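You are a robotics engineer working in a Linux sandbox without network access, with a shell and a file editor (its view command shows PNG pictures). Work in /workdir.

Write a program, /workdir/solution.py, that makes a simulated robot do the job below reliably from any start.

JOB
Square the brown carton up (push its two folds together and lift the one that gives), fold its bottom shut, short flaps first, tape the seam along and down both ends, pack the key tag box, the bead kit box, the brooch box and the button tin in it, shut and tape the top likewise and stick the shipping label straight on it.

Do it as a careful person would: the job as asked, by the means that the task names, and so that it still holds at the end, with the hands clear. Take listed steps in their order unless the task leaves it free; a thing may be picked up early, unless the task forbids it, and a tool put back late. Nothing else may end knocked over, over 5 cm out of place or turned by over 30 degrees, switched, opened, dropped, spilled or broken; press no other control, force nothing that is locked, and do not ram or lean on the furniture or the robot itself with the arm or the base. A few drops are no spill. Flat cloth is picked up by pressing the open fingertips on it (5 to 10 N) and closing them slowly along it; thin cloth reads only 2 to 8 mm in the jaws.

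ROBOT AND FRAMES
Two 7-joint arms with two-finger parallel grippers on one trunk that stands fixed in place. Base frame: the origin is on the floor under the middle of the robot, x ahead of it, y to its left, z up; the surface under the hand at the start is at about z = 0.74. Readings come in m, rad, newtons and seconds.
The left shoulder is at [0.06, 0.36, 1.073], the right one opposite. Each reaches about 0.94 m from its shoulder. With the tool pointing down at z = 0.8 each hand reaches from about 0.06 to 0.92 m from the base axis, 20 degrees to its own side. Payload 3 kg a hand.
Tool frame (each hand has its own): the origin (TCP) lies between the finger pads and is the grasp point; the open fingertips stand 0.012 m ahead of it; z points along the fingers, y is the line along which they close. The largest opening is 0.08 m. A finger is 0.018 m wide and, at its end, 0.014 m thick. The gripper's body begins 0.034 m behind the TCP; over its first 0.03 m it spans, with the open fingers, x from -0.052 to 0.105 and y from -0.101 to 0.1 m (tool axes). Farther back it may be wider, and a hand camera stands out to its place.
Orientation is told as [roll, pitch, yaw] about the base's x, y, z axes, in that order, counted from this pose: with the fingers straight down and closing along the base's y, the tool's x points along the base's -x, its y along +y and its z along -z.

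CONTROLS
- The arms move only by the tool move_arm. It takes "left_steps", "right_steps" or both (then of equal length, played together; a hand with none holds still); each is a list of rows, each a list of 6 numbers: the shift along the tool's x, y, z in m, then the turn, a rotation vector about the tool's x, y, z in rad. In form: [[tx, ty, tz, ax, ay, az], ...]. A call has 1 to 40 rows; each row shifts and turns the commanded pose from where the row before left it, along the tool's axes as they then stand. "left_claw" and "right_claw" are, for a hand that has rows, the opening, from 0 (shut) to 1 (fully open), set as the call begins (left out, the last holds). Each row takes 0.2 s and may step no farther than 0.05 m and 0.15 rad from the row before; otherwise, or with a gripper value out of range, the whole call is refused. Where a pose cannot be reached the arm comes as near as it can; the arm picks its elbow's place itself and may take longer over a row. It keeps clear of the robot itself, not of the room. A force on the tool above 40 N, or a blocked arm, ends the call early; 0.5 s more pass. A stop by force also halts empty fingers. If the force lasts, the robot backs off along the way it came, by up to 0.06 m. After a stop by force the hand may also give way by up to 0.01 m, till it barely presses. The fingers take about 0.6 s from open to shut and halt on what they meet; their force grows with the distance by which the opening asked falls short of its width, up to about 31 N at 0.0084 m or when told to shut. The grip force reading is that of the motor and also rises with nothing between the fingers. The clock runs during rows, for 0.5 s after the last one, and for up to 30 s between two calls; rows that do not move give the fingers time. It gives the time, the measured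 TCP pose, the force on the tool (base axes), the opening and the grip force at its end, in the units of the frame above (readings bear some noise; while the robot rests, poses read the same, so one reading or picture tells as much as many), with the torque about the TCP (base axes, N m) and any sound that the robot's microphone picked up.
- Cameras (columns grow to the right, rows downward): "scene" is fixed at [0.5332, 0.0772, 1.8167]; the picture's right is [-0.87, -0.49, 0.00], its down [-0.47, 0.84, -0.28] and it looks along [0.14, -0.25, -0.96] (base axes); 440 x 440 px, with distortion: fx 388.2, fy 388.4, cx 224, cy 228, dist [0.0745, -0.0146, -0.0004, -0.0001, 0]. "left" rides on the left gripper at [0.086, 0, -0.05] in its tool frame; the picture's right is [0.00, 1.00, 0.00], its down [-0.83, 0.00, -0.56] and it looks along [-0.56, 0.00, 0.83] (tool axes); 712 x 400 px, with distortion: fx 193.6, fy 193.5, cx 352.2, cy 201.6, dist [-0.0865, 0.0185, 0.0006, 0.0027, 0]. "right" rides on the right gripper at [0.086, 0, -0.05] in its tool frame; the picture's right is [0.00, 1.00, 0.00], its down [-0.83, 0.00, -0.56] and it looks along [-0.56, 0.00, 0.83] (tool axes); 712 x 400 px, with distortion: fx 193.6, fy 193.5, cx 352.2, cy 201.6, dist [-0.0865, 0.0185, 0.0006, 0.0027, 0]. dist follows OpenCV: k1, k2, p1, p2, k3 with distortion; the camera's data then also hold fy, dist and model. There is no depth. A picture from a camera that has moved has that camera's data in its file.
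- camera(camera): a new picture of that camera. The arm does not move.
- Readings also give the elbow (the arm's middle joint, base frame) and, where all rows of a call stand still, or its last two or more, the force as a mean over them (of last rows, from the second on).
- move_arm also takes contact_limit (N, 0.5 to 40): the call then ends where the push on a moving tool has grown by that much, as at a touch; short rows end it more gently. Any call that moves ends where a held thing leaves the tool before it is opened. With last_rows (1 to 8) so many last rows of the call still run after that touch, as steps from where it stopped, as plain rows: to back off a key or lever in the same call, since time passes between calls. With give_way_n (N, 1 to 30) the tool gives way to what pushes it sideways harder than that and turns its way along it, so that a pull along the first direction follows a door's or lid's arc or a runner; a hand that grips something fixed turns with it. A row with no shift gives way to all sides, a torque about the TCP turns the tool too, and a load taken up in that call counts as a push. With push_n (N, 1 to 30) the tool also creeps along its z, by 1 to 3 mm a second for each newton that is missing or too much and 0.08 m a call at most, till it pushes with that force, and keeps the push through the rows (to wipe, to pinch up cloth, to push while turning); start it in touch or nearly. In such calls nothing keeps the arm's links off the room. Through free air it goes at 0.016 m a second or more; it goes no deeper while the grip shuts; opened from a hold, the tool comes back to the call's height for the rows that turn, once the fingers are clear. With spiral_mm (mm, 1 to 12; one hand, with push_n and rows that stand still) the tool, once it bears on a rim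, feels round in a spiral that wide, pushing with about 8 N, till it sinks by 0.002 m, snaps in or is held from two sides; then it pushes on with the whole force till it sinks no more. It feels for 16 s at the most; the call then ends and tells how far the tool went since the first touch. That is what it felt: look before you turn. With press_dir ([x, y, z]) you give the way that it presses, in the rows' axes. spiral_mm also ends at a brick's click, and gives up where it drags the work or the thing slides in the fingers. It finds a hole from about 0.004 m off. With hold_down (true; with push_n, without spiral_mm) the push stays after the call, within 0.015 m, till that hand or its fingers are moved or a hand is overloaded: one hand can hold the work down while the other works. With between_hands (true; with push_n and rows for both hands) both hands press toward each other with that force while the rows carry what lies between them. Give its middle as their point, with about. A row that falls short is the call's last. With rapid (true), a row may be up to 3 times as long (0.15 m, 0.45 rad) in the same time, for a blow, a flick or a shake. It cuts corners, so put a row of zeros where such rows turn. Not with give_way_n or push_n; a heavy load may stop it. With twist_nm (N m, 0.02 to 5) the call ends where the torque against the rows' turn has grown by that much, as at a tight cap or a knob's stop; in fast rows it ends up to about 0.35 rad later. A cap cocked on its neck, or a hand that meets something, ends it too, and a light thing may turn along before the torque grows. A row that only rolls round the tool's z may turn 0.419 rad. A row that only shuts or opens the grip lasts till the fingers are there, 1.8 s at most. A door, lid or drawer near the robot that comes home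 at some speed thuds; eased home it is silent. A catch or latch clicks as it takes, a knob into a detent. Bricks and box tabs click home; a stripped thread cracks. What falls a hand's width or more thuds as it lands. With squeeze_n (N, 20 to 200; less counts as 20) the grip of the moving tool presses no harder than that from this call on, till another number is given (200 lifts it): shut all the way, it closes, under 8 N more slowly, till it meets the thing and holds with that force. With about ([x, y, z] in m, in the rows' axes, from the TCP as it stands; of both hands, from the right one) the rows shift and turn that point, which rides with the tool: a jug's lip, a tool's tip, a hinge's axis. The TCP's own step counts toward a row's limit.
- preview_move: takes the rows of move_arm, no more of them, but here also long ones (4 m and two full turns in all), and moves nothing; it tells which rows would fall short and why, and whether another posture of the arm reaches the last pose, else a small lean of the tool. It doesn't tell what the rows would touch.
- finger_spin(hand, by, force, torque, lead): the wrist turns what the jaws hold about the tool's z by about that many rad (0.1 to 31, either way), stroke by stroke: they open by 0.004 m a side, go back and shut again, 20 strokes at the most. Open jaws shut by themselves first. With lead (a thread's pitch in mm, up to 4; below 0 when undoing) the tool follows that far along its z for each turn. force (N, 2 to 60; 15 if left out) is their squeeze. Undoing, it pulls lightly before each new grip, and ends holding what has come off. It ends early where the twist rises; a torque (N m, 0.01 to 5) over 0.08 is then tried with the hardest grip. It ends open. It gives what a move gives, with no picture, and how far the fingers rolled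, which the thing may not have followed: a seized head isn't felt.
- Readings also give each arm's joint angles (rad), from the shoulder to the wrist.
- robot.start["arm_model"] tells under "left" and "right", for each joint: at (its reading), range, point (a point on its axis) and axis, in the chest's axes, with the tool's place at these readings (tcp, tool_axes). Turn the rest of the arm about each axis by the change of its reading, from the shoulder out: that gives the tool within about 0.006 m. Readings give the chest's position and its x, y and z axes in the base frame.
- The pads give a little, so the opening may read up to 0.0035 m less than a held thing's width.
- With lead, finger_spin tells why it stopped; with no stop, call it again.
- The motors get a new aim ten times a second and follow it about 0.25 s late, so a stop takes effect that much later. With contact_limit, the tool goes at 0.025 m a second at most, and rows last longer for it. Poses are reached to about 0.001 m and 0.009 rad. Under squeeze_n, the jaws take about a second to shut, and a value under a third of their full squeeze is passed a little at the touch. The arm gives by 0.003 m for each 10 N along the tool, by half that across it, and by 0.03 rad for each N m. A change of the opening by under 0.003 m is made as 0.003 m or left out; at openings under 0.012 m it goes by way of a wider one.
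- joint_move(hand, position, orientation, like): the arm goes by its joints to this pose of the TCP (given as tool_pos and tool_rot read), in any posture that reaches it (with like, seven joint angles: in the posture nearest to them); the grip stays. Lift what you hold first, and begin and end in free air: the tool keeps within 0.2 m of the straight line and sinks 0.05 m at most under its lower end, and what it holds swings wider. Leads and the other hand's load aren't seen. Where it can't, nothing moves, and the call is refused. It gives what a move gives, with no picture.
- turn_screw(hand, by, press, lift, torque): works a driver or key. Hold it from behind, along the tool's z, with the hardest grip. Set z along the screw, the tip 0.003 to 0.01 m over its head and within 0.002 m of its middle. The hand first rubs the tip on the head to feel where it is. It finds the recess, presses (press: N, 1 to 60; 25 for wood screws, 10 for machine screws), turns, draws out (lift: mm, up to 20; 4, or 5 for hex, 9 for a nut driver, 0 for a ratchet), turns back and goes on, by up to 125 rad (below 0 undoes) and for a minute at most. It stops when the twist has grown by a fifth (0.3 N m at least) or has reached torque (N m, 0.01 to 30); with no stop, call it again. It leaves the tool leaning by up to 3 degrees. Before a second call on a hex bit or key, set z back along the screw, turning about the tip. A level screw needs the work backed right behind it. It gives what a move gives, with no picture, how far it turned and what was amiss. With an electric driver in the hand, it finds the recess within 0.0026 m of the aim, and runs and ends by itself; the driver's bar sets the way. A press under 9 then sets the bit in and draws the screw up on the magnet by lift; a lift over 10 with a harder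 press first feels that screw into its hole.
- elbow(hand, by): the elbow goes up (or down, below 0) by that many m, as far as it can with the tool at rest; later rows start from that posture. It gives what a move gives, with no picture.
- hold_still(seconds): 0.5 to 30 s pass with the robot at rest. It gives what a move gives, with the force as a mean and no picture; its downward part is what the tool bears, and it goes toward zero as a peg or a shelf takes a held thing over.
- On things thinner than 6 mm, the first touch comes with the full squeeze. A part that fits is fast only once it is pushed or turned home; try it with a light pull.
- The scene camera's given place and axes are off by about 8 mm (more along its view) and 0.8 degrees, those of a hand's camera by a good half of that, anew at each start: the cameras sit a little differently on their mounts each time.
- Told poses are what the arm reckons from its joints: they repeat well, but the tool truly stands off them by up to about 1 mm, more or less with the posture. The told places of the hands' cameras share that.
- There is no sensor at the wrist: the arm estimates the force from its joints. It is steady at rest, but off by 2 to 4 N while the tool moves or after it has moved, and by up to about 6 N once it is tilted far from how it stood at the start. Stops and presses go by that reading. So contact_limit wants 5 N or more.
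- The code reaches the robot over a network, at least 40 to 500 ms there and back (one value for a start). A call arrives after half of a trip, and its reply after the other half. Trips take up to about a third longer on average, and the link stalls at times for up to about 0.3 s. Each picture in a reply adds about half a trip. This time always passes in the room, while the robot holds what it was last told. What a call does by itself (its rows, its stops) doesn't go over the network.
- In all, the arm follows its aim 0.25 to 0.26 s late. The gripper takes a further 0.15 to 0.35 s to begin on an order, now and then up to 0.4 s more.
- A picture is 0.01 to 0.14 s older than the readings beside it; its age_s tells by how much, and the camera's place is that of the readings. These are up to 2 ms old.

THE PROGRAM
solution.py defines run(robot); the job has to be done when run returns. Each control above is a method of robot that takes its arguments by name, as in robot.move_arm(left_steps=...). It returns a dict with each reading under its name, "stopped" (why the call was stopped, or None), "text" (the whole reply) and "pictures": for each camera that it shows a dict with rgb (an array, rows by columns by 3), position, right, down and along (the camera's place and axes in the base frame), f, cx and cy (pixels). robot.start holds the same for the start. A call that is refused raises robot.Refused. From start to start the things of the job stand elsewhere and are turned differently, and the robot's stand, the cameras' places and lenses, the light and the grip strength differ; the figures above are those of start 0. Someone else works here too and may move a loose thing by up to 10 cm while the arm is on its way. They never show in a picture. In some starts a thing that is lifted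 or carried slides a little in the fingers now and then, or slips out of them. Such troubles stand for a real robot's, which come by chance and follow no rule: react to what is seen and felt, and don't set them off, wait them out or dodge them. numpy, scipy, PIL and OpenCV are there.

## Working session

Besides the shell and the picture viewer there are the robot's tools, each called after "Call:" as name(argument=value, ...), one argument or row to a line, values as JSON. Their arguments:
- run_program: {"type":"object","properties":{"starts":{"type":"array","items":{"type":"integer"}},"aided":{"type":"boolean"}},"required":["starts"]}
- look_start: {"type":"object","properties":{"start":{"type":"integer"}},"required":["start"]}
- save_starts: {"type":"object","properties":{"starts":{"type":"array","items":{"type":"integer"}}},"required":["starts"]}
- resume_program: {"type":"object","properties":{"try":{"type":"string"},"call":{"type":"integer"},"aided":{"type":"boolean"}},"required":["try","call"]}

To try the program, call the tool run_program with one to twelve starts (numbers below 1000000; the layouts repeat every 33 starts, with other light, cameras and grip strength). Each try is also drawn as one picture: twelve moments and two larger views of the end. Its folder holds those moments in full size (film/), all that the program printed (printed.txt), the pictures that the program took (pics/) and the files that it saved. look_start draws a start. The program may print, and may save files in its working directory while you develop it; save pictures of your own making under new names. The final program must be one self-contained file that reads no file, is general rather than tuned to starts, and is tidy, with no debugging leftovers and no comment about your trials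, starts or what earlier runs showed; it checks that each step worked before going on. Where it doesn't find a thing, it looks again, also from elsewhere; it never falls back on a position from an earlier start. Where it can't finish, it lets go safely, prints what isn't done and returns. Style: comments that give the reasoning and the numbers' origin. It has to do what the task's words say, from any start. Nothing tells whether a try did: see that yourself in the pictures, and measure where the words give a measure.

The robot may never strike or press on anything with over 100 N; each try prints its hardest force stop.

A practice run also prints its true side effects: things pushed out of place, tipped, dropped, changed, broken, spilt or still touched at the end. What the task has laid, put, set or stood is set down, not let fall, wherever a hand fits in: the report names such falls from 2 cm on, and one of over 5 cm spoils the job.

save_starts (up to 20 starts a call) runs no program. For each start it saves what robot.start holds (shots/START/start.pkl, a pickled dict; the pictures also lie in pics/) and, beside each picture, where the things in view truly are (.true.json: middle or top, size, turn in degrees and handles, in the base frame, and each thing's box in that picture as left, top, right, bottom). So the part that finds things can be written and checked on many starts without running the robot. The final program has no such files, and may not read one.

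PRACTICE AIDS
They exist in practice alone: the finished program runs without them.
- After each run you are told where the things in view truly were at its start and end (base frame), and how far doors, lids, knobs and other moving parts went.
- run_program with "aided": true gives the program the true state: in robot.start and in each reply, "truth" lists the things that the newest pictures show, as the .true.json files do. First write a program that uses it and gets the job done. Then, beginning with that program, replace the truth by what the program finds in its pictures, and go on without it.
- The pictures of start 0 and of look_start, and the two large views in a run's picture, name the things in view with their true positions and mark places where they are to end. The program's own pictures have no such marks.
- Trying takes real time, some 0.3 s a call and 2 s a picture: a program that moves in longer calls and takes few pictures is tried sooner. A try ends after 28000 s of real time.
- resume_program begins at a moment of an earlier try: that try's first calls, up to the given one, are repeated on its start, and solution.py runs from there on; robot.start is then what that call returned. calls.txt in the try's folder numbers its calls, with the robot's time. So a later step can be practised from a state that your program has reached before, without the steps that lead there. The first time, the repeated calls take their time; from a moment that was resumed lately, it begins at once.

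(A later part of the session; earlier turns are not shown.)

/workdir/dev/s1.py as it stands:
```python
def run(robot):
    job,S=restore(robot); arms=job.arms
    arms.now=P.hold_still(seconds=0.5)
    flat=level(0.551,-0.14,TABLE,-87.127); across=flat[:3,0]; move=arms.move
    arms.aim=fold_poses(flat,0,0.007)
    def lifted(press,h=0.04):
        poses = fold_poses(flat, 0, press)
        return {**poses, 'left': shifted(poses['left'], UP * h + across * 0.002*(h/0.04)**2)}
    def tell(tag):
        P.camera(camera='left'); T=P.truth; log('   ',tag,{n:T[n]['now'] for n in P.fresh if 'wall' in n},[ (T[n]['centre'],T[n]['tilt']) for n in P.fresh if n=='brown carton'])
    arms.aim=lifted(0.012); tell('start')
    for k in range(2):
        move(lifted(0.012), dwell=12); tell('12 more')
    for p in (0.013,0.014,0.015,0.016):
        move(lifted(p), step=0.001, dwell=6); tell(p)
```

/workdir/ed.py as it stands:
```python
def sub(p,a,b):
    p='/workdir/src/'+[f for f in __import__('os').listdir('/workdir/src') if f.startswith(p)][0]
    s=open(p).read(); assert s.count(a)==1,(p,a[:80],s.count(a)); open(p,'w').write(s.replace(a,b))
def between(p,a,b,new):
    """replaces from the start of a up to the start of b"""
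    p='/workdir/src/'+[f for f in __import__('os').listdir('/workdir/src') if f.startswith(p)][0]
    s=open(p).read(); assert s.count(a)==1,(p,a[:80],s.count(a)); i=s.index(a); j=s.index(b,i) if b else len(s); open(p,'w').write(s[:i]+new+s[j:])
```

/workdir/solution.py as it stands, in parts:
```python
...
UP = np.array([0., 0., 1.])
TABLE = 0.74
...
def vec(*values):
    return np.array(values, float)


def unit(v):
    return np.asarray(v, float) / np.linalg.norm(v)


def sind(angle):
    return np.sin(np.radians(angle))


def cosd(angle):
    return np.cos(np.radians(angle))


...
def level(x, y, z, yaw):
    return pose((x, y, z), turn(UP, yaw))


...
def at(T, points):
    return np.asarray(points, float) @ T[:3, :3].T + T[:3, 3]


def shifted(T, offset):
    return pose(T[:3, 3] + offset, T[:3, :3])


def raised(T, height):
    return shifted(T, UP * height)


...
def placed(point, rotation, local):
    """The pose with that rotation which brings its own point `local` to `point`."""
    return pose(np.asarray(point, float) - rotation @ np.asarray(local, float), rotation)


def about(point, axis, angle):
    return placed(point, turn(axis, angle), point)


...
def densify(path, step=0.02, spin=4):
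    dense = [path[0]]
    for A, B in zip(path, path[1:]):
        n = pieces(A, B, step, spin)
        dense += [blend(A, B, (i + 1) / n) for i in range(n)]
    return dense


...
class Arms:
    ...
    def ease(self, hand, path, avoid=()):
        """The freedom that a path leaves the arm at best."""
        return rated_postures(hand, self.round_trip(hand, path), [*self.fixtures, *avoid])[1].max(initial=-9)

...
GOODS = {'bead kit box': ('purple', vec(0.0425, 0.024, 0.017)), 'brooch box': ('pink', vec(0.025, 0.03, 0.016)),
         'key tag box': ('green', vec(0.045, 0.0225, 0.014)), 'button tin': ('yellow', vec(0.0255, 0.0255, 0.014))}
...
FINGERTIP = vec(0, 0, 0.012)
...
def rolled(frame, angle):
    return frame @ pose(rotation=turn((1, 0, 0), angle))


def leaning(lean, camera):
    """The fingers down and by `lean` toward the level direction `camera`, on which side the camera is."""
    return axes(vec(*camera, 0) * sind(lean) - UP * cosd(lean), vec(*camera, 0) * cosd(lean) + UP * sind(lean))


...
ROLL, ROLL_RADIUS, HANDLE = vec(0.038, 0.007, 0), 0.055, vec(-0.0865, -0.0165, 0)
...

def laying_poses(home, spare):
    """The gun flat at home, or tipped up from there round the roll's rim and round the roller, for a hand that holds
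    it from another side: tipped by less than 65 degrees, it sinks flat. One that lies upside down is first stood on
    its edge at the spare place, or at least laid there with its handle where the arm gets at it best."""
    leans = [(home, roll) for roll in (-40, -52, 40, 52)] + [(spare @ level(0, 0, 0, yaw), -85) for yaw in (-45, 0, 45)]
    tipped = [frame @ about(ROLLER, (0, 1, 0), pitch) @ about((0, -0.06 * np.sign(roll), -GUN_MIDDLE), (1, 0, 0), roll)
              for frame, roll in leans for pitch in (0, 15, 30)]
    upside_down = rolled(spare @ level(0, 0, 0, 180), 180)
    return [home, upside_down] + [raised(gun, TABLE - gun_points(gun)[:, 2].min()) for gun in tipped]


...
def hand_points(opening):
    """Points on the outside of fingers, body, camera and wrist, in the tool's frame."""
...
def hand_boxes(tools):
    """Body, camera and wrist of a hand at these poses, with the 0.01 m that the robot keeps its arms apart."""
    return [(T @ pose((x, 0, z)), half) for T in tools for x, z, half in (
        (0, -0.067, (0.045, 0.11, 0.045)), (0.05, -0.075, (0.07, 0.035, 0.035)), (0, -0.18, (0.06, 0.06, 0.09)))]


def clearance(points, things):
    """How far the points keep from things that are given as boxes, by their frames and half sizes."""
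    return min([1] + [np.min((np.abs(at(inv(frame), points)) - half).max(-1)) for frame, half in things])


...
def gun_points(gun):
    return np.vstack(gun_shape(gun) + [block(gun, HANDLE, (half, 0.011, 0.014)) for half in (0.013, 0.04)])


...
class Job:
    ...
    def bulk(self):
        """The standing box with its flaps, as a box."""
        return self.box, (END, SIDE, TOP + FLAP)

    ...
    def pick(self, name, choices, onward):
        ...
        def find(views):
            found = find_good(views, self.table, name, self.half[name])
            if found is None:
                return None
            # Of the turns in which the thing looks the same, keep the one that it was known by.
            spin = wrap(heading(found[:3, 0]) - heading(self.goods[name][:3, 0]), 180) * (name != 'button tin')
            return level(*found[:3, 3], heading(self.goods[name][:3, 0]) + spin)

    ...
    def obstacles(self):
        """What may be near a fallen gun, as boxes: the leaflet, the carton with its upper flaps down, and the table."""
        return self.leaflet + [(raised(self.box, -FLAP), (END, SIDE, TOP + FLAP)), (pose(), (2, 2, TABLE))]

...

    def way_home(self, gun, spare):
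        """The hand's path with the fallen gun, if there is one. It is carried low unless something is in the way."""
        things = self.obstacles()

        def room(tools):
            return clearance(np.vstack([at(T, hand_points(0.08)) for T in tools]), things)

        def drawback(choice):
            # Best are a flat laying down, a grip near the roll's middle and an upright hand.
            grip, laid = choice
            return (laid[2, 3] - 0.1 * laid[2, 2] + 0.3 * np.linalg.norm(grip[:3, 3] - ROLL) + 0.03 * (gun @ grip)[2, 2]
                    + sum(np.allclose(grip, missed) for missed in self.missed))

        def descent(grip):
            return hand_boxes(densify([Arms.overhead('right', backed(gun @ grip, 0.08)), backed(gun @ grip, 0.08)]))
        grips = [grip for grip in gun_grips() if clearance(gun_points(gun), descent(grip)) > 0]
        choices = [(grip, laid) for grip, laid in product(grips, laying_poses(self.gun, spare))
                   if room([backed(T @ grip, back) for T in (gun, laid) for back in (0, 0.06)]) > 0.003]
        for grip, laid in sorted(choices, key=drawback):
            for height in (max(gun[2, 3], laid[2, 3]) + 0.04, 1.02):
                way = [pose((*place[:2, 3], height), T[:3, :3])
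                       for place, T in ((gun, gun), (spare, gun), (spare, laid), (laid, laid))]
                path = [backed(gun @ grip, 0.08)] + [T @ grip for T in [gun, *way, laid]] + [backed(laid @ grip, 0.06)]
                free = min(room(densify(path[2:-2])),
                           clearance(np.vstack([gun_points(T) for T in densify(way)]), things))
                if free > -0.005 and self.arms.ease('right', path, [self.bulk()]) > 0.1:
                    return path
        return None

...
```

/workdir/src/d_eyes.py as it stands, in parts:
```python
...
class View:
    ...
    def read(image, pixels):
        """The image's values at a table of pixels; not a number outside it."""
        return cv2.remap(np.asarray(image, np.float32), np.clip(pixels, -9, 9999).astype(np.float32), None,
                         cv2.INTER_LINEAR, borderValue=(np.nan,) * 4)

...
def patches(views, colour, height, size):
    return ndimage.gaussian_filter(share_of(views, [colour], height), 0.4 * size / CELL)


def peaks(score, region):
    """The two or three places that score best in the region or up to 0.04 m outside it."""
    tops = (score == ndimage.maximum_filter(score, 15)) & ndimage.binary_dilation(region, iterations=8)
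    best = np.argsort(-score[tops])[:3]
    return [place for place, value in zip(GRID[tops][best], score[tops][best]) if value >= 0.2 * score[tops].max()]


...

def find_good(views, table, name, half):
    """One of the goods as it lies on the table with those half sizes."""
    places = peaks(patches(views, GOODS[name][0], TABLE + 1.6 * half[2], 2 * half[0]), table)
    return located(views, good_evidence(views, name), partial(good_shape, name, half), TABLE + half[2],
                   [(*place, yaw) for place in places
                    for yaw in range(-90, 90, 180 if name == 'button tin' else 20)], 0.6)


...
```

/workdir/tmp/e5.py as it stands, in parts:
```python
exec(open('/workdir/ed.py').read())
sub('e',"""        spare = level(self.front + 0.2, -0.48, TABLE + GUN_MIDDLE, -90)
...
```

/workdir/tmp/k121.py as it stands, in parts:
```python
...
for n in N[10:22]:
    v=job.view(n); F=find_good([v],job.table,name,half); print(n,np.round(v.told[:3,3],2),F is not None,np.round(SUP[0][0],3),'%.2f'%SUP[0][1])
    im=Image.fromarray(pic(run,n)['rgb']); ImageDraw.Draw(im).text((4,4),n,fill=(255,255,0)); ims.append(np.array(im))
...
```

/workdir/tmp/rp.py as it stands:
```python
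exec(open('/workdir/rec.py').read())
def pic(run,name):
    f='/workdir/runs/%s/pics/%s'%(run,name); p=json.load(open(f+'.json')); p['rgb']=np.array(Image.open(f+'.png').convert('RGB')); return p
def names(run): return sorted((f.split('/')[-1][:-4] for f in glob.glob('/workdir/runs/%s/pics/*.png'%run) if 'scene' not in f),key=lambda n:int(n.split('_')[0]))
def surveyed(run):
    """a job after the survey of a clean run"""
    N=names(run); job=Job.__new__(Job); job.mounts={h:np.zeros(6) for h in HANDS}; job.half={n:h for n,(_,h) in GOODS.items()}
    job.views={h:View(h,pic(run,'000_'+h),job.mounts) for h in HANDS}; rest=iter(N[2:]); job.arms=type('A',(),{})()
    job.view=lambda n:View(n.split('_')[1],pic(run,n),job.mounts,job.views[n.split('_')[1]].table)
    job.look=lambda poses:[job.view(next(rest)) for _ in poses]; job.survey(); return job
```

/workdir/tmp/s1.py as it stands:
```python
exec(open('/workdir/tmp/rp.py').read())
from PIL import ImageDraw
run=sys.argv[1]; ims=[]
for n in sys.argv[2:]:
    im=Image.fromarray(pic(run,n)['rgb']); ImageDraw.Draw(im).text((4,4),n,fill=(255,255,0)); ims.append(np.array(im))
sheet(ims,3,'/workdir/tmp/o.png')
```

View /workdir/tmp/o.png

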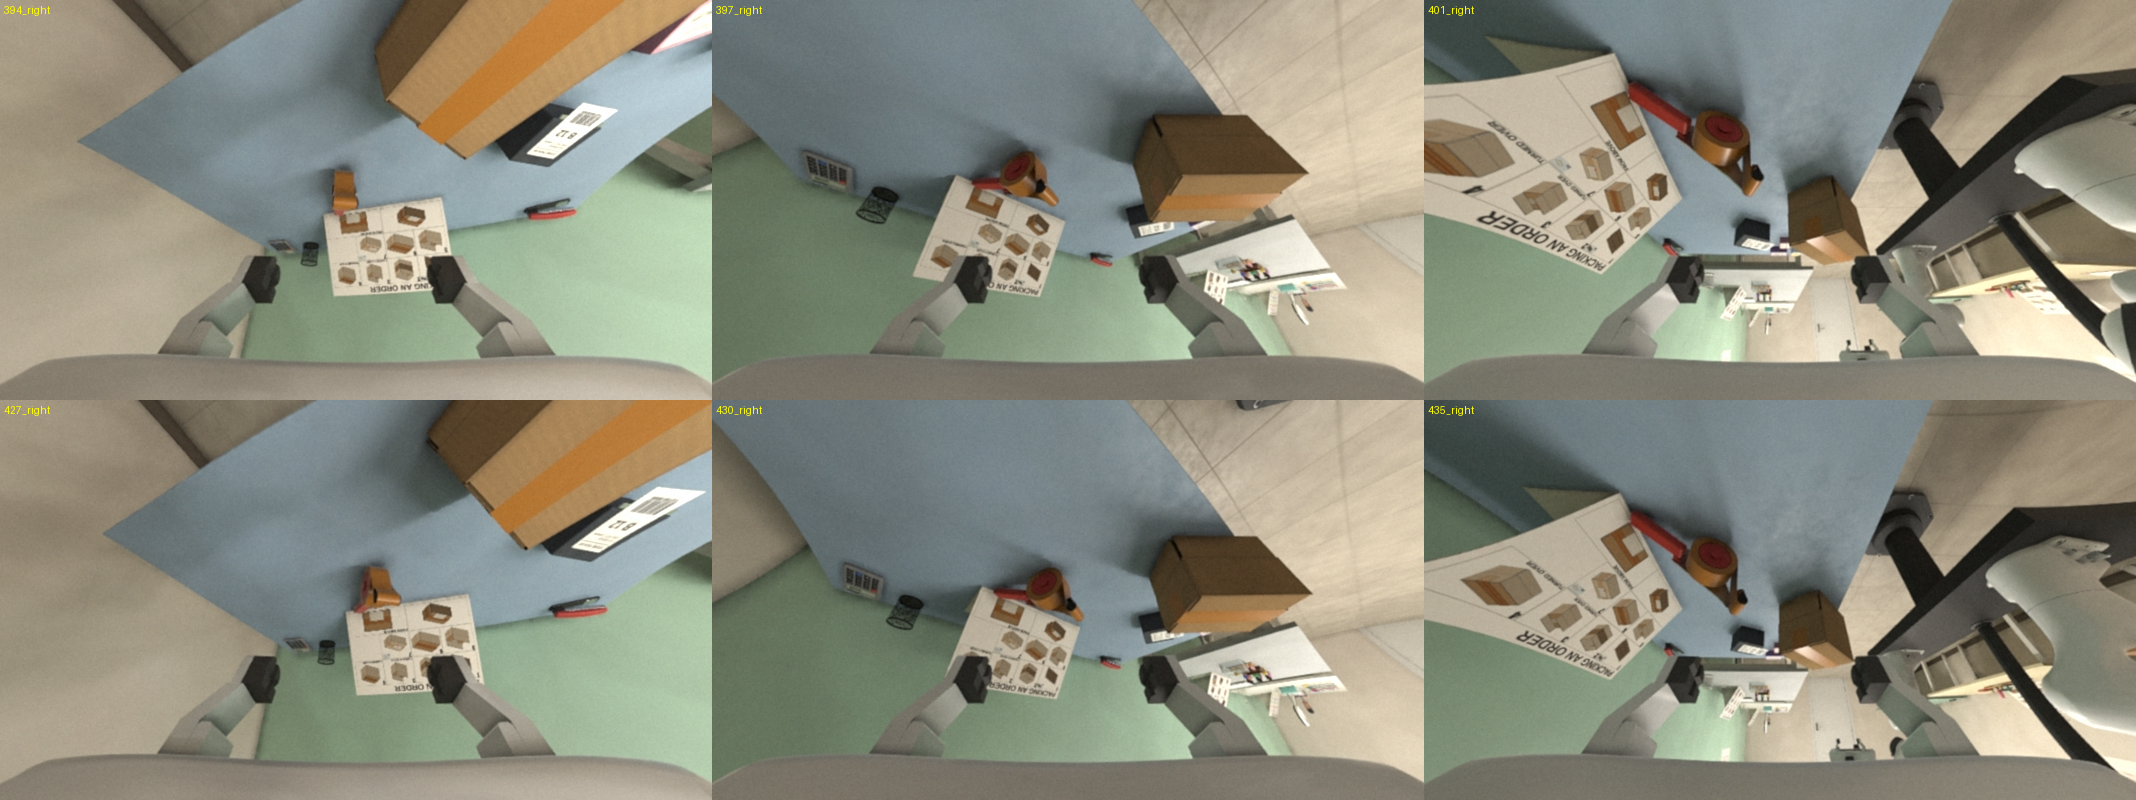

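```bash
cd /workdir; (python3 tmp/gX.py 151_start120 0 99 > tmp/g120.txt 2>&1 &); cat tmp/g116d.py; ls tmp/*.py *.py | tr '\n' ' '; cat mk.sh; awk '$1>=640 && $1<=830' runs/151_start127/calls.txt | awk '{printf "%s:%s:%s ", $1,$2,substr($4,1,4)}'; python3 tmp/s1.py 151_start127 652_right 688_right 712_right 735_right 803_right 896_right
```

```text
import os; os.environ['OMP_NUM_THREADS']=os.environ['OPENBLAS_NUM_THREADS']='1'
exec(open('/workdir/tmp/rp.py').read())
import time
seen={}
for f in sorted(glob.glob('/workdir/runs/1[23]*/state_02.pkl')):
    d=pickle.load(open(f,'rb'))['job']; i=cell_of(vec(d['front']+0.2,0))[0]
    seen[int(f.split('start')[1].split('/')[0])%33]=(round(GRID[i,:,1][d['table'][i]][0],2),d['site'].round(2).tolist())
print(sorted(seen.items()))
run='144_start116'; job=surveyed(run)
job.arms=Arms.__new__(Arms); job.arms.fixtures=job.fixtures(); job.missed=[]
job.box=level(0.53,-0.202,ON_FLAPS,-53); A=job.arms
spare = level(job.front + 0.2, -0.562, TABLE + GUN_MIDDLE, -90)
gun=pickle.load(open('/workdir/tmp/gun_392.pkl','rb'))
for k in range(8):
    t=time.time(); p=job.way_home(gun,spare)
    print(np.round(gun[:3,3],3),'home' if p else 'rake',end=' ')
    if p: print(np.round((p[-2]@inv(p[1])@gun)[:3,3],3)); break
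    p=job.way_out(gun,spare); print(np.round(p[0][:3,2],2),'%.3f %.2f'%(clearance(np.vstack([at(T,hand_points(0)) for T in densify(p)]),job.obstacles()),A.ease('right',p,[job.bulk()])),'%.0fs'%(time.time()-t),flush=True)
    gun=shifted(gun,(p[-1]-p[-2])[:3,3]*(0.9,0.9,0))
for yaw in (-60,-80,-100):
    gun=level(0.562,-0.562,0.768,yaw)@rolled(np.eye(4),180); p=job.way_home(gun,spare); print(yaw,p and np.round((p[-2]@inv(p[1])@gun)[:3],2).tolist())
col.py ed.py ends.py kk.py kt.py lay.py plans.py rec.py solution.py tab.py tmp/all.py tmp/c1.py tmp/c2.py tmp/c3.py tmp/c4.py tmp/e.py tmp/e1.py tmp/e2.py tmp/e3.py tmp/e4.py tmp/e5.py tmp/f1.py tmp/f2.py tmp/f3.py tmp/f4.py tmp/f5.py tmp/f6.py tmp/f7.py tmp/f8.py tmp/f9.py tmp/fc.py tmp/ff.py tmp/fg.py tmp/fgt.py tmp/g1.py tmp/g116.py tmp/g116b.py tmp/g116c.py tmp/g116d.py tmp/g2.py tmp/g3.py tmp/g4.py tmp/g5.py tmp/g6.py tmp/g7.py tmp/gX.py tmp/gset.py tmp/gt.py tmp/hh.py tmp/hyp.py tmp/hyp2.py tmp/jumps.py tmp/k1.py tmp/k10.py tmp/k11.py tmp/k118.py tmp/k12.py tmp/k121.py tmp/k2.py tmp/k3.py tmp/k4.py tmp/k5.py tmp/k6.py tmp/k7.py tmp/k8.py tmp/k9.py tmp/l116.py tmp/merit.py tmp/mk116.py tmp/mkstate.py tmp/mock.py tmp/moved.py tmp/p1.py tmp/p2.py tmp/p3.py tmp/p4.py tmp/p5.py tmp/r1.py tmp/r2.py tmp/r3.py tmp/r4.py tmp/r5.py tmp/r6.py tmp/rp.py tmp/s1.py tmp/s2.py tmp/s3.py tmp/s4.py tmp/s5.py tmp/stage.py tmp/t1.py tmp/t100.py tmp/t105.py tmp/t2.py tmp/t3.py tmp/t4.py tmp/t5.py tmp/tails.py tmp/v145.py tmp/v148.py tmp/wall.py tmp/walls.py tmp/wh.py tmp/wh2.py tmp/wh3.py tmp/world.py v.py #!/bin/bash
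# mk.sh [last step] [run_dir step] [extra dev file]: builds a development solution.py
cd /workdir
python3 - "$@" <<'PY'
import sys,glob,base64,zlib,pickle,ast
a=sys.argv[1:]; last=int(a[0]) if a else 99; state=''
if len(a)>2:
    f=glob.glob('runs/%s*/state_%02d.pkl'%(a[1],int(a[2])))[0]; raw=open(f,'rb').read(); state=base64.b64encode(zlib.compress(raw)).decode()
    print('resume',f.split('/')[1],'call',pickle.loads(raw)['n'])
s=''.join(open(f).read() for f in sorted(glob.glob('src/*.py'))+['dev/hooks.py','dev/drive.py']+a[3:])+'LAST=%d\nSTATE=%r\n'%(last,state)
ast.parse(s); open('solution.py','w').write(s)
PY
640:1668.2:move 641:1670.3:move 642:1671.7:move 643:1676.2:move 644:1679.2:move 645:1680.5:move 646:1682.7:move 647:1684.9:move 648:1688.0:join 649:1688.9:move 650:1689.2:came 651:1691.9:move 652:1692.9:move 653:1693.1:came 654:1694.2:move 655:1696.2:join 656:1698.4:move 657:1698.6:came 658:1719.2:move 659:1724.2:join 660:1726.1:move 661:1727.1:move 662:1728.8:move 663:1730.8:move 664:1732.3:move 665:1736.0:move 666:1738.8:move 667:1740.1:move 668:1742.0:move 669:1744.1:move 670:1750.2:join 671:1751.2:move 672:1751.4:came 673:1754.0:move 674:1755.0:move 675:1755.2:came 676:1756.3:move 677:1758.3:join 678:1760.1:move 679:1760.3:came 680:1779.7:move 681:1786.7:join 682:1788.7:move 683:1789.6:move 684:1791.3:move 685:1793.3:move 686:1794.8:move 687:1797.7:move 688:1800.5:move 689:1801.6:move 690:1803.7:move 691:1805.7:move 692:1812.2:join 693:1813.2:move 694:1813.4:came 695:1816.1:move 696:1817.0:move 697:1817.2:came 698:1818.3:move 699:1825.5:join 700:1827.5:move 701:1827.7:came 702:1849.0:move 703:1854.7:join 704:1856.6:move 705:1857.5:move 706:1859.2:move 707:1861.1:move 708:1862.4:move 709:1866.0:move 710:1868.7:move 711:1870.0:move 712:1872.0:move 713:1874.0:move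 714:1880.4:join 715:1881.3:move 716:1881.5:came 717:1884.3:move 718:1885.2:move 719:1885.5:came 720:1886.5:move 721:1894.2:join 722:1896.7:move 723:1896.9:came 724:1917.8:move 725:1923.5:join 726:1925.6:move 727:1926.6:move 728:1928.3:move 729:1930.3:move 730:1931.7:move 731:1935.2:move 732:1937.9:move 733:1939.2:move 734:1941.1:move 735:1943.0:move 736:1946.9:join 737:1947.8:move 738:1948.0:came 739:1950.9:move 740:1951.8:move 741:1952.0:came 742:1953.1:move 743:1955.2:join 744:1957.3:move 745:1957.5:came 746:1978.0:move 747:1983.0:join 748:1984.9:move 749:1985.9:move 750:1987.6:move 751:1989.4:move 752:1990.7:move 753:1994.5:move 754:1997.3:move 755:1998.4:move 756:2000.6:move 757:2002.5:move 758:2010.2:join 759:2011.1:move 760:2011.3:came 761:2014.0:move 762:2014.9:move 763:2015.1:came 764:2016.2:move 765:2023.4:join 766:2025.2:move 767:2025.4:came 768:2046.3:move 769:2051.2:join 770:2053.2:move 771:2054.1:move 772:2055.8:move 773:2057.6:move 774:2059.1:move 775:2062.8:move 776:2065.5:move 777:2066.9:move 778:2068.8:move 779:2069.8:move 780:2072.3:move 781:2074.8:move 782:2076.4:move 783:2082.3:join 784:2083.2:move 785:2083.4:came 786:2083.8:came 787:2087.2:move 788:2088.9:move 789:2089.8:move 790:2094.4:join 791:2095.3:move 792:2095.5:came 793:2098.2:move 794:2099.1:move 795:2099.3:came 796:2100.4:move 797:2105.8:join 798:2107.6:move 799:2107.9:came 800:2116.3:move 801:2121.7:join 802:2122.6:move 803:2122.8:came 804:2125.5:move 805:2126.4:move 806:2126.7:came 807:2127.8:move 808:2132.9:join 809:2135.0:move 810:2135.2:came 811:2155.6:move 812:2162.0:join 813:2163.9:move 814:2164.8:move 815:2166.8:move 816:2167.7:move 817:2170.3:move 818:2172.9:move 819:2174.7:move 820:2179.4:join 821:2180.3:move 822:2180.6:came 823:2180.9:came 824:2184.4:move 825:2186.1:move 826:2190.2:move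 827:2191.1:move 828:2191.3:came 829:2194.2:move 830:2195.1:move 
```

View /workdir/tmp/o.png

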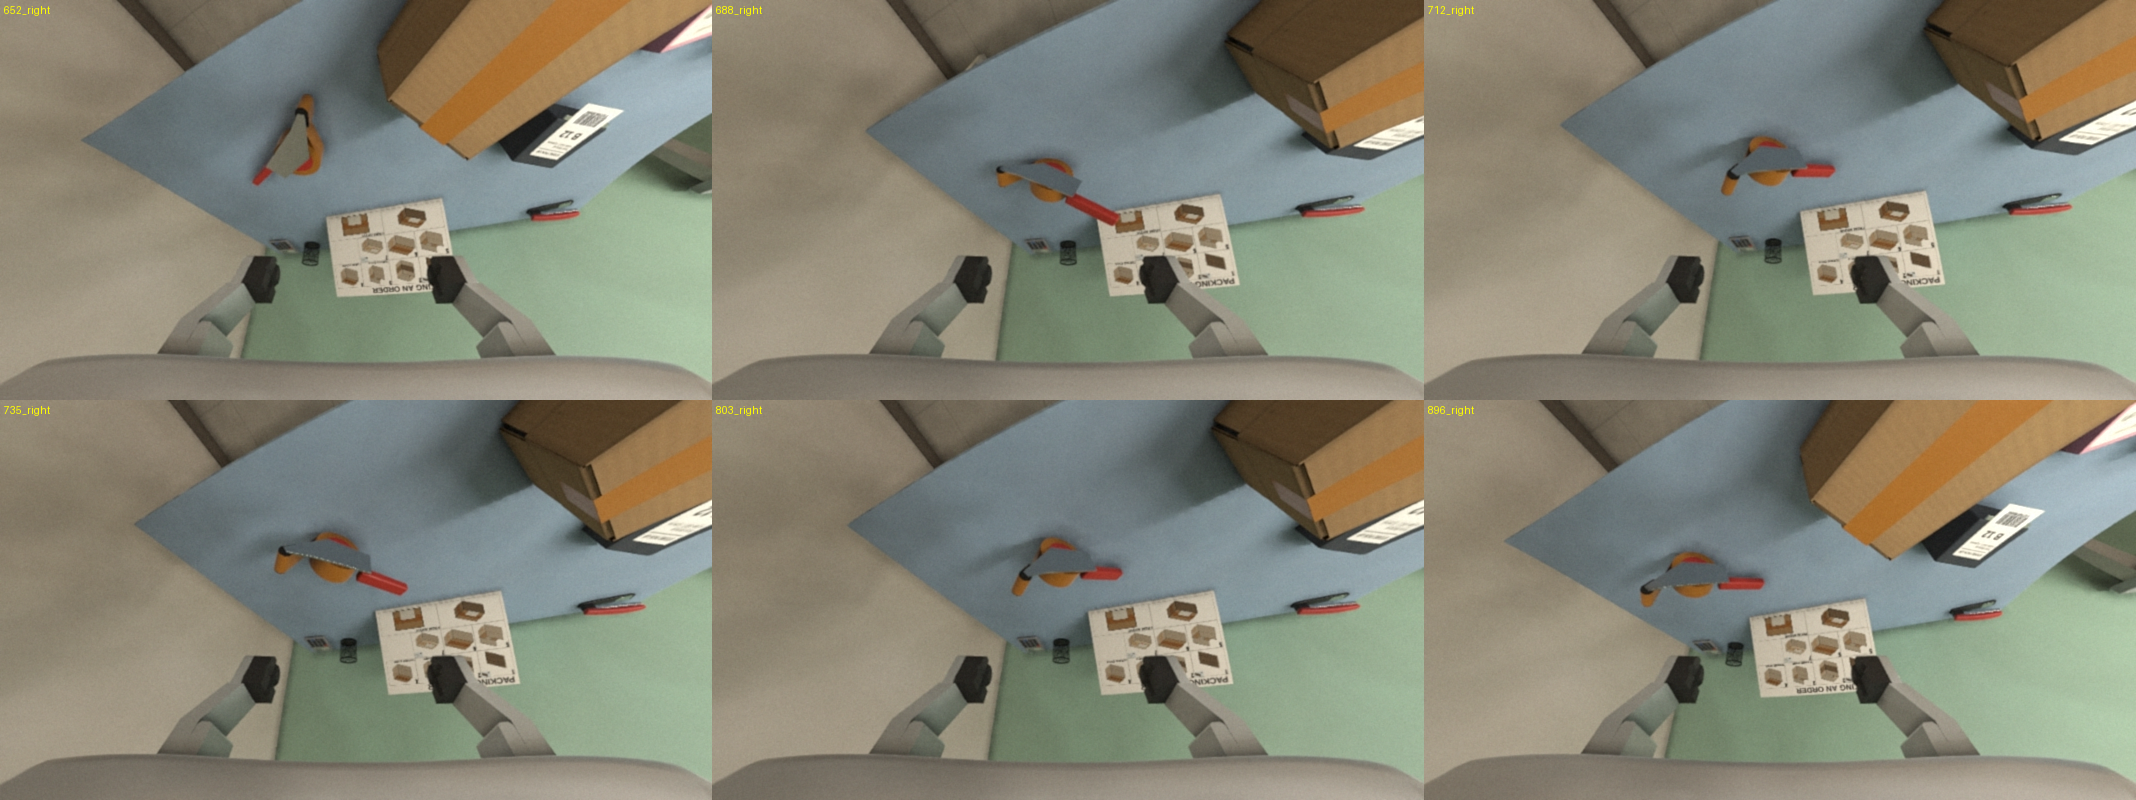

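```bash
cd /workdir; cat > tmp/e152.py <<'E'
exec(open('/workdir/ed.py').read())
sub('d','''def find_good(views, table, name, half):
    """One of the goods as it lies on the table with those half sizes."""
    places = peaks(patches(views, GOODS[name][0], TABLE + 1.6 * half[2], 2 * half[0]), table)
''','''def find_good(views, table, name, half, *last_seen):
    """One of the goods as it lies on the table with those half sizes. Seen from its end, it has the most colour
    off its middle, so the place where it was last seen is tried as well."""
    places = peaks(patches(views, GOODS[name][0], TABLE + 1.6 * half[2], 2 * half[0]), table)
    places = [*places, *(place[:2, 3] for place in last_seen)]
''')
sub('e','''            found = find_good(views, self.table, name, self.half[name])
            if found is None:
                return None
            # Of the turns''','''            found = find_good(views, self.table, name, self.half[name], self.goods[name])
            if found is None:
                return None
            # Of the turns''')
sub('c','''def laying_poses(home, spare):
    """The gun flat at home, or tipped up from there round the roll's rim and round the roller, for a hand that holds
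    it from another side: tipped by less than 65 degrees, it sinks flat. One that lies upside down is first stood on
    its edge at the spare place, or at least laid there with its handle where the arm gets at it best."""
    leans = [(home, roll) for roll in (-40, -52, 40, 52)] + [(spare @ level(0, 0, 0, yaw), -85) for yaw in (-45, 0, 45)]
''','''def on_edge(gun):
    return abs(gun[2, 2]) < 0.5


def toppling(gun, side, lean, camera):
    """A gun on its edge as it is tipped over toward that side of its z axis, and the shut fingertips that do it.
    They follow a point 0.09 m up the roll's face to 45 degrees; the gun is past its balance at about 27."""
    push, foot = unit(side * gun[:3, 2] * (1, 1, 0)), vec(*at(gun, ROLL)[:2], TABLE)
    tips = [about(foot + 0.025 * push, np.cross(UP, push), angle) for angle in (0, 15, 30, 45, 90)]
    path = [placed(at(tip, foot - 0.025 * push + 0.09 * UP) - 0.012 * push, leaning(lean, camera), FINGERTIP)
            for tip in tips[:-1]]
    beside = shifted(path[0], -0.02 * push)
    return [gun] * 2 + [tip @ gun for tip in tips], [raised(beside, 0.08), beside, *path, raised(path[-1], 0.06)]


def laying_poses(gun, home, spare):
    """The gun flat at home, or tipped up from there round the roll's rim and round the roller, for a hand that holds
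    it from another side: tipped by less than 65 degrees, it sinks flat. One that lies upside down is first stood on
    its edge at the spare place, or at least laid there with its handle where the arm gets at it best."""
    leans = [(home, roll) for roll in (-40, -52, 40, 52)]
    leans += [(spare @ level(0, 0, 0, yaw), -85) for yaw in (-45, 0, 45) if gun[2, 2] < -0.5]
''')
sub('c','''    upside_down = rolled(spare @ level(0, 0, 0, 180), 180)
    return [home, upside_down] + [raised(gun, TABLE - gun_points(gun)[:, 2].min()) for gun in tipped]
''','''    upside_down = [rolled(spare @ level(0, 0, 0, 180), 180)] * int(gun[2, 2] < -0.5)
    return [home] + upside_down + [raised(T, TABLE - gun_points(T)[:, 2].min()) for T in tipped]
''')
sub('e','laying_poses(self.gun, spare)','laying_poses(gun, self.gun, spare)')
sub('e','''    def way_home(self, gun, spare):''','''    def way_over(self, gun):
        """The hand's path that tips the gun over from its edge, if there is one: onto its plate, or else on its back."""
        things = self.obstacles()

        def merit(choice):
            guns, path = choice
            room = min(clearance(np.vstack([at(T, hand_points(0)) for T in densify(path)]), things),
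                       clearance(gun_points(raised(guns[-1], 0.03)), things),
                       *(0.005 + clearance(gun_points(T), hand_boxes([tool])) for T, tool in zip(guns, path)))
            return room if room < 0 else min(30 * room, self.arms.ease('right', path, [self.bulk()]), 0.25)
        for side in (-1, 1):
            best = max((toppling(gun, side, lean, (cosd(way), sind(way)))
                        for lean in (0, 20, 40) for way in range(0, 360, 20)), key=merit)
            if merit(best) > 0.05:
                return best[1]
        return None

    def way_home(self, gun, spare):''')
E
python3 tmp/e152.py; cat src/*.py > solution.py; cat tmp/g120.txt; sed -i 's/F=find_good(\[v\],job.table,name,half)/F=find_good([v],job.table,name,half,job.goods[name])/' tmp/k121.py; python3 tmp/k121.py; grep -n "find_good(" src/*.py; grep -n "def located" -A14 src/d_eyes.py; grep -n "def best_fit" -A16 src/d_eyes.py
```

```text
home [ 0.843 -0.467  0.769] 12.322297993797877 front 0.515 [(array([ 1.05, -0.26,  0.74]), np.float64(0.1050000000000001))]
151_start120 ['766_right', '769_right', '773_right'] (array([ 0.584, -0.403,  0.766]), array([-98.,  -4., 178.]))
151_start120 ['778_right', '782_right', '785_right'] (array([ 0.599, -0.4  ,  0.768]), array([-100.,   -4.,  175.]))
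151_start120 ['799_right', '803_right', '807_right'] (array([ 0.793, -0.504,  0.789]), array([-118.,  -21.,  -91.]))
151_start120 ['822_right', '826_right', '830_right'] (array([ 0.801, -0.53 ,  0.788]), array([-138.,  -20.,  -90.]))
151_start120 ['846_right', '849_right', '853_right'] (array([ 0.804, -0.524,  0.789]), array([-136.,  -21.,  -92.]))
151_start120 ['868_right', '871_right', '875_right'] (array([ 0.804, -0.531,  0.789]), array([-138.,  -20.,  -91.]))
151_start120 ['891_right', '894_right', '898_right'] (array([ 0.802, -0.529,  0.789]), array([-137.,  -21.,  -91.]))
151_start120 ['914_right', '917_right', '921_right'] (array([ 0.799, -0.53 ,  0.789]), array([-137.,  -21.,  -91.]))
['031_left', '046_left', '062_left', '067_left', '072_left', '077_left', '082_left', '086_left', '091_left', '096_left', '103_left', '107_left', '110_left', '115_left', '120_left', '125_left', '129_left', '134_left', '138_left', '143_left', '147_left', '154_left', '158_left', '161_left', '166_left', '170_left', '175_left', '179_left', '184_left', '189_left', '193_left', '198_left', '204_left', '207_left', '211_left', '215_left', '220_left', '224_left', '229_left', '233_left', '237_left', '242_left', '246_left']
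[ 0.592 -0.056  0.754] 85.76534008481993
062_left [ 0.59 -0.14  0.89] True [  0.593  -0.057 -94.398] 0.98
067_left [0.43 0.18 1.07] True [ 0.592 -0.056 86.206] 0.88
072_left [ 0.59 -0.14  0.89] True [  0.593  -0.057 -94.44 ] 1.00
077_left [0.43 0.18 1.07] True [ 0.592 -0.056 86.118] 0.97
082_left [ 0.59 -0.14  0.89] True [  0.593  -0.057 -94.267] 1.00
086_left [0.43 0.18 1.07] True [ 0.592 -0.056 86.646] 0.94
091_left [ 0.59 -0.14  0.89] True [  0.593  -0.057 -94.446] 0.97
096_left [0.43 0.18 1.07] True [  0.592  -0.056 -94.226] 0.94
103_left [ 0.38 -0.13  1.03] True [  0.594  -0.056 -94.866] 0.85
107_left [0.41 0.08 1.03] True [ 0.593 -0.056 86.244] 0.98
110_left [0.59 0.17 1.03] True [  0.591  -0.056 -95.233] 0.90
115_left [ 0.58 -0.14  0.89] True [  0.593  -0.058 -94.378] 1.00
src/d_eyes.py:308:def find_good(views, table, name, half, *last_seen):
src/e_job.py:191:            self.goods = {name: find_good(views, self.table, name, self.half[name]) for name in GOODS}
src/e_job.py:318:            found = find_good(views, self.table, name, self.half[name], self.goods[name])
264:def located(views, evidence, shape, height, guesses, least, calibrate=False):
265-    """The level pose at that height in which a rigid shape fits the views, or None if it has less support than
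266-    `least`. Many views agree less well than one, but they don't agree by chance either, so less is asked of them."""
267-    def placed_shape(numbers):
268-        return shape(level(*numbers[:2], height, numbers[2]))
269-    if not guesses:
270-        return None
271-    numbers, support = best_fit(views, evidence, placed_shape, guesses, (0.03, 0.03, 20))
272-    if calibrate and support > 0.1:
273-        numbers, support = fit(views, evidence, placed_shape, numbers, (0.03, 0.03, 20), calibrate=True)
274-    return level(*numbers[:2], height, numbers[2]) if support >= least / len(views) ** 0.25 else None
275-
276-
277-def find_flat(views, table, known=None):
278-    """The flat carton. When it is found for the first time, the cameras' mounts are fitted along with it."""
196:def best_fit(views, evidence, shape, guesses, doubt):
197-    tried = [fit(views, evidence, shape, guess, doubt, (16, 8, 4, 2)) for guess in guesses]
198-    return fit(views, evidence, shape, max(tried, key=lambda result: result[1])[0], doubt, (4, 3, 2))
199-
200-
201-def share_of(views, colours, height):
202-    """For each place of GRID at that height, the share of the views that show one of the colours there."""
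203-    layers = []
204-    for view in views:
205-        pixels = view.pixels(np.insert(GRID, 2, height, 2))
206-        aside, down = np.moveaxis((pixels - view.middle) / view.focal, -1, 0)
207-        hidden = (down > 0.28) & (np.abs(aside) > 0.28) | (down > 0.8)      # by the open fingers, by the hand
208-        hidden |= np.linalg.norm(GRID - view.told[:2, 3], axis=2) > 0.65     # too far off to tell
209-        layers.append(np.where(hidden, np.nan, view.read(np.any([view.shows(name) for name in colours], 0), pixels)))
210-    return np.nansum(layers, 0) / np.maximum(np.isfinite(layers).sum(0), 1)
211-
212-
```

```bash
cd /workdir; cat dev/hooks.py dev/drive.py; ls dev; grep -l "fetch_gun" dev/* tmp/*.py
```

```text
import pickle, json, time
LOG=open('log.txt','a')
def fmt(x):
    if isinstance(x,np.ndarray): return '['+' '.join(('%.4f'%v).rstrip('0').rstrip('.') for v in x.ravel())+']'
    if isinstance(x,float): return '%.4g'%x
    return str(x)
def log(*a):
    print(*[fmt(x) for x in a],file=LOG); LOG.flush()
class Proxy:
    """logs each call"""
    def __init__(s,robot,base=0):
        s.r=robot; s.start=robot.start; s.Refused=robot.Refused; s.n=base; s.k=0; s.truth={}; s.fresh=[]; s.note(robot.start); s.quiet=False
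    def note(s,r):
        if r.get('truth') is not None:
            s.fresh=[t['name'].replace('brown carton ','') for t in r['truth']]
            for n,t in zip(s.fresh,r['truth']): s.truth[n]=t
    def __getattr__(s,name):
        def f(**kw):
            try: r=getattr(s.r,name)(**kw)
            except s.Refused as e:
                log('  REFUSED',name,str(e)[:200]); s.n+=1; raise
            s.n+=1
            if name=='camera': s.k+=1; s.note(r); return r
            if name=='preview_move': return r
            hs=[h for h in HANDS if h+'_steps' in kw or kw.get('hand')==h]
            out='#%d t%.0f %s'%(s.n,r['time_s'],'' if name=='move_arm' else name)
            for h in hs:
                out+=' %s %s F%s w%.4f'%(h[0].upper(),fmt(np.round(r[h+'_tool_pos'],3)),fmt(np.round(r[h+'_contact_force'],1)),r[h+'_width'])
                out+=' q'+fmt(np.round(r[h+'_joint angles'],2))
            extra=[l for l in r['text'].split('\n') if l and not l.startswith(('time_s','left','right','chest','stops so far'))]
            log(out,('>> '+' | '.join(extra)[:200]) if extra else '')
            return r
        return f
    def tell(s,c='scene',tag=''):
        s.camera(camera=c); T=s.truth; out=[]
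        for n in s.fresh:
            if 'now' in T[n]: out.append('%s=%.0f'%(''.join(w[0] for w in n.split()),T[n]['now']))
        out.sort()
        for n in ('brown carton','red tape gun'):
            if n in s.fresh: out.append('%s %s yaw %s tilt %s'%(n.split()[-1],T[n]['centre'],T[n]['yaw'],T[n]['tilt']))
        log('  TRUTH#%d'%s.n,tag,' '.join(out))
import base64, zlib, traceback, sys
P=None; RECORD=[]; SUP=[0]; USE_TRUTH=False
def _wrapfit():
    global fit
    f=fit
    def g(*a,**k):
        r=f(*a,**k); SUP[0]=r[1]; return r
    fit=g
_wrapfit()
_picture=Job.picture
def picture(self,hand):
    v=_picture(self,hand); v.n=P.n; v.k=P.k-1; v.truth={n:P.truth[n] for n in P.fresh}; return v
Job.picture=picture
def seen_truth(views):
    T={}
    for v in views: T.update(getattr(v,'truth',{}))
    return T
def record(name,views,args,res):
    RECORD.append(dict(name=name,ordinals=[getattr(v,'k',0) for v in views],pics=[(getattr(v,'n',0),v.hand) for v in views],mounts={h:m.copy() for h,m in views[0].mounts.items()},tables={v.hand:v.table for v in views},args=args,res=res,truth=seen_truth(views)))
    pickle.dump(RECORD,open('record.pkl','wb'))
def errtext(F,c,yaw,per):
    if F is None: return 'NONE s%.2f'%SUP[0]
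    return 'e %.1f %.1f %.1f s%.2f'%(*(1000*(F[:2,3]-np.array(c[:2]))),wrap(heading(F[:3,0])-yaw,per),SUP[0])
def rigid(fname,truthof):
    f=globals()[fname]
    def g(views,table,*a,**k):
        F=f(views,table,*a,**k); t=truthof(seen_truth(views),*a); record(fname,views,(a,k),F)
        log('  SEE#%d'%P.n,fname[5:],*a[:1]*(fname=='find_good'),'at',None if F is None else np.round(np.r_[F[:2,3],heading(F[:3,0])],3),errtext(F,*t) if t else 's%.2f'%SUP[0])
        return F
    globals()[fname]=g
def t_flat(T):
    if 'brown carton' in T: t=T['brown carton']; return at(level(*t['centre'],t['yaw']),(0.075,0,0)),t['yaw'],360
def t_named(n,add=0,per=360):
    return lambda T:(T[n]['centre'],T[n]['yaw']+add,per) if n in T else None
rigid('find_flat',lambda T,*a:t_flat(T)); rigid('find_gun',t_named('red tape gun')); rigid('find_label',t_named('shipping label',90))
rigid('find_good',lambda T,n,h:t_named(n,90*('brooch' in n),180 if 'tin' not in n else 1e-3)(T))
_ffg=find_fallen_gun
def find_fallen_gun(views,table):
    F=_ffg(views,table); record('find_fallen_gun',views,(table,),F); t=seen_truth(views).get('red tape gun')
    log('  SEE#%d'%P.n,'fallen','NONE' if F is None else '%s ypr %s'%(fmt(np.round(F[:3,3],3)),fmt(np.round(Rotation.from_matrix(F[:3,:3]).as_euler('ZYX',degrees=True)))),'s%.2f'%SUP[0],'true',t and (t['centre'],t['yaw'],t['tilt']))
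    return F
_ffo=find_fallen_good
def find_fallen_good(views,table,name):
    F=_ffo(views,table,name); record('find_fallen_good',views,(table,name),F); t=seen_truth(views).get(name)
    log('  SEE#%d'%P.n,'fallen',name,'NONE' if F is None else '%s x %s z %s'%(fmt(np.round(F[:3,3],3)),fmt(np.round(F[:3,0],2)),fmt(np.round(F[:3,2],2))),'s%.2f'%SUP[0],'true',t and (t['centre'],t['yaw'],t['tilt']))
    return F
_way_home=Job.way_home
def way_home(self,gun,turning):
    p=_way_home(self,gun,turning)
    if p is None: log('  PLAN none')
    else:
        g=inv(gun)@p[1]; L=inv(self.gun)@p[-2]@inv(g); log('  PLAN grip',np.round(g[:3,3],3),'z',np.round(g[:3,2],2),'laid ypr',np.round(Rotation.from_matrix(L[:3,:3]).as_euler('ZYX',degrees=True)))
    return p
Job.way_home=way_home
def t_box(T,guess):
    c={n:np.array(T[n]['centre']) for n in ('brown carton','back wall','left wall','right wall') if n in T}
    if 'brown carton' in c and 'back wall' in c: m=(c['brown carton']+c['back wall'])/2
    elif 'left wall' in c and 'right wall' in c: m=(c['left wall']+c['right wall'])/2
    else: return None
    u=np.array(T['back wall']['pivot'])-c['back wall'] if 'back wall' in T else turn(UP,T['brown carton']['yaw'])[:,0] if 'brown carton' in T else c['right wall']-c['left wall']
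    g=heading(guess[:3,0]); B=level(*m,g+wrap(heading(u)-g,180)); fl={}
    for n,t in T.items():
        if n.endswith('flap'):
            p=at(inv(B),t['pivot'])
            if p[2]>0.03: fl[max(FLAPS,key=lambda f:np.dot(FLAPS[f],p[:2]/(END,SIDE)))]=t['now']
    walls=[T[n]['now'] for n in ('left wall','back wall','right wall') if n in T]
    return B,[fl.get(f,np.nan) for f in FLAPS],walls
_find_carton=find_carton
def find_carton(views,frame_of,guess,upper,lower):
    res=_find_carton(views,frame_of,guess,upper,lower); t=t_box(seen_truth(views),guess); lying=frame_of(guess,0)[2,2]<0.5
    record('find_carton',views,(lying,guess,np.array(upper),lower),res); upper=upper[0]
    out='NONE s%.2f'%SUP[0] if res is None else 'at %s skew %.0f flaps %s'%(fmt(np.round(np.r_[res[0][:2,3],heading(res[0][:3,0])],3)),res[1],fmt(np.round(res[2])))
    if t:
        B,fl,walls=t; out+=' '+errtext(None if res is None else res[0],B[:3,3],heading(B[:3,0]),180)+' true z%.3f %s walls %s'%(B[2,3],fmt(np.round(fl)),fmt(np.round(walls)))
        if USE_TRUTH:
            good=level(*B[:2,3],guess[2,3],heading(B[:3,0]))
            if res is None or distance(res[0],good)>0.004 or angle_between(res[0],good)>3: out+=' USED TRUTH'; res=(good,0,np.array(upper,float))
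            if not lying: res=(res[0],res[1],np.where(np.isfinite(fl),fl,upper))
    elif res is not None: out+=' s%.2f'%SUP[0]
    log('  SEE#%d'%P.n,'tube' if lying else 'box',out)
    return res
def logged(fname,text):
    f=globals()[fname]
    def g(view,*a):
        r=f(view,*a); V=[view] if isinstance(view,View) else list(view); record(fname,V,a,r); log('  CHECK#%d'%P.n,fname,text(view,r,*a)); return r
    globals()[fname]=g
def _t(views,r,box,line):
    points = at(box, [[(x, y+a, z) for x, z in line] for y in (-0.009, 0.009, -0.05, 0.05) for a in sweep(-0.006,0.006,0.002)])
    reds = [view.read(view.tint[..., 0], view.pixels(points)).reshape(4,-1,len(line)).mean(1) for view in views]
    d=np.nanmax([red[:2]-red[2:] for red in reds],0)
    return '%s %+d share %.2f diff %s'%('seam' if len(reds)>1 else 'wall',np.sign(line[-1][0]),r,fmt(np.round(d.min(0).astype(float),2)))
logged('tape_on',_t)
logged('in_box',lambda view,r,box,name:'%s %d'%(name[:4],r))
logged('on_feeder',lambda view,r,label:'%s %.2f'%(r,np.nanmedian(view.read(view.light,view.pixels(at(label,[[(x,y,0) for x in sweep(-0.02,0.05,0.005)] for y in sweep(-0.03,0.03,0.005)]))))))
logged('find_stuck_label',lambda V,r,goal:'NONE s%.2f'%SUP[0] if r is None else 'off %s %.1f s%.2f'%(fmt(np.round((inv(goal)@r)[:2,3],3)),heading((inv(goal)@r)[:3,0]),SUP[0]))
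_run_tape=Job.run_tape
def gun_in_hand(self,tag):
    P.camera(camera='right')
    if 'red tape gun' in P.fresh:
        t=P.truth['red tape gun']; G=self.arms.measured('right')@inv(GUN_GRIP)
        log('  INHAND#%d'%P.n,tag,np.round(1000*at(inv(G),t['centre']),1),'tilt',t['tilt'],'told %.1f'%np.degrees(np.arccos(G[2,2])))
def run_tape(self):
    gun_in_hand(self,'before'); _run_tape(self); gun_in_hand(self,'after')
Job.run_tape=run_tape
def save_state(job,k):
    d={n:v for n,v in job.__dict__.items() if n not in ('robot','arms','views')}
    pickle.dump(dict(job=d,tables=[v.table for v in job.views.values()],aim=job.arms.aim,now={k:v for k,v in job.arms.now.items() if k not in('pictures','truth')},n=P.n,step=k),open('state_%02d.pkl'%k,'wb'))
def restore(robot):
    global P
    S=pickle.loads(zlib.decompress(base64.b64decode(STATE))) if STATE else None
    P=Proxy(robot,S['n'] if S else 0)
    if S:
        job=Job.__new__(Job); job.__dict__.update(dict(leaflet=[],former=[],inside={},gun_state='at home',missed=[],handled=None,half={n:h for n,(_,h) in GOODS.items()})); job.__dict__.update(S['job']); job.robot=P; P.start=S['now'] or robot.start; job.arms=Arms(P); job.arms.aim=S['aim'] or job.arms.aim; job.arms.fixtures=job.fixtures() if S['step'] else []; job.__dict__.setdefault('needed',work_points()+(*job.site,0))
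        job.views={h:type('V',(),dict(table=t)) for h,t in zip(HANDS,S['tables'])}
        for h in HANDS: job.picture(h)
    else: job=Job(P)
    return job,S
def run(robot):
    job,S=restore(robot)
    for k,(name,step) in enumerate(job.steps()):
        if S and k<S['step'] or k>LAST: continue
        save_state(job,k); log('STEP',k,name,'call',P.n,'t%.0f'%job.arms.now['time_s'],'site',job.site)
        def watched():
            try: step()
            except Exception as e:
                log('FAILED',name,repr(e)[:120],' < '.join('%s:%d'%(f.name,f.lineno) for f in traceback.extract_tb(e.__traceback__)[::-1][:5])); P.tell('scene'); FAILS.extend([k]*(not isinstance(e,Slipped)))
                if FAILS.count(k)>=GIVE_UP or not isinstance(e,Trouble): raise SystemError(repr(e)[:100])
                raise
        try:
            if not job.attempt(name,watched): log('GAVE UP'); return
        except SystemError as e:
            log('GAVE UP'); print('GAVE UP',name,e); return
        if k==0: log('  mounts',*[np.round(m*(1e3,1e3,1e3,57.3,57.3,57.3),2) for m in job.mounts.values()],'front %.3f'%job.front,*[np.round(np.r_[at(F,(-.15,0,-.2))[:2],h[1]],3) for F,h in job.leaflet])
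    save_state(job,min(k,LAST)+1); log('DONE t%.0f'%job.arms.now['time_s'])
FAILS=[]; GIVE_UP=3
def print(*a,**k):
    import builtins
    builtins.print(*([x[:110] if isinstance(x,str) else x for x in a] if 'file' not in k else a),**k)
aik.py
cam.py
core.py
dA.py
dB.py
dC.py
dT.py
dT2.py
drive.py
drops.py
e1.py
e10.py
e11.py
e12.py
e13.py
e14.py
e15.py
e16.py
e17.py
e18.py
e19.py
e2.py
e20.py
e21.py
e22.py
e23.py
e24.py
e25.py
e26.py
e3.py
e4.py
e5.py
e6.py
e7.py
e8.py
e9.py
gd.py
hooks.py
kin.py
lab.py
lab2.py
lab3.py
lab4.py
lib0.py
ph.py
plan.py
probe.py
q1.py
q2.py
q3.py
s1.py
trace.py
x1.py
x2.py
x3.py
x4.py
x5.py
x6.py
x7.py
x8.py
dev/drops.py
tmp/all.py
```

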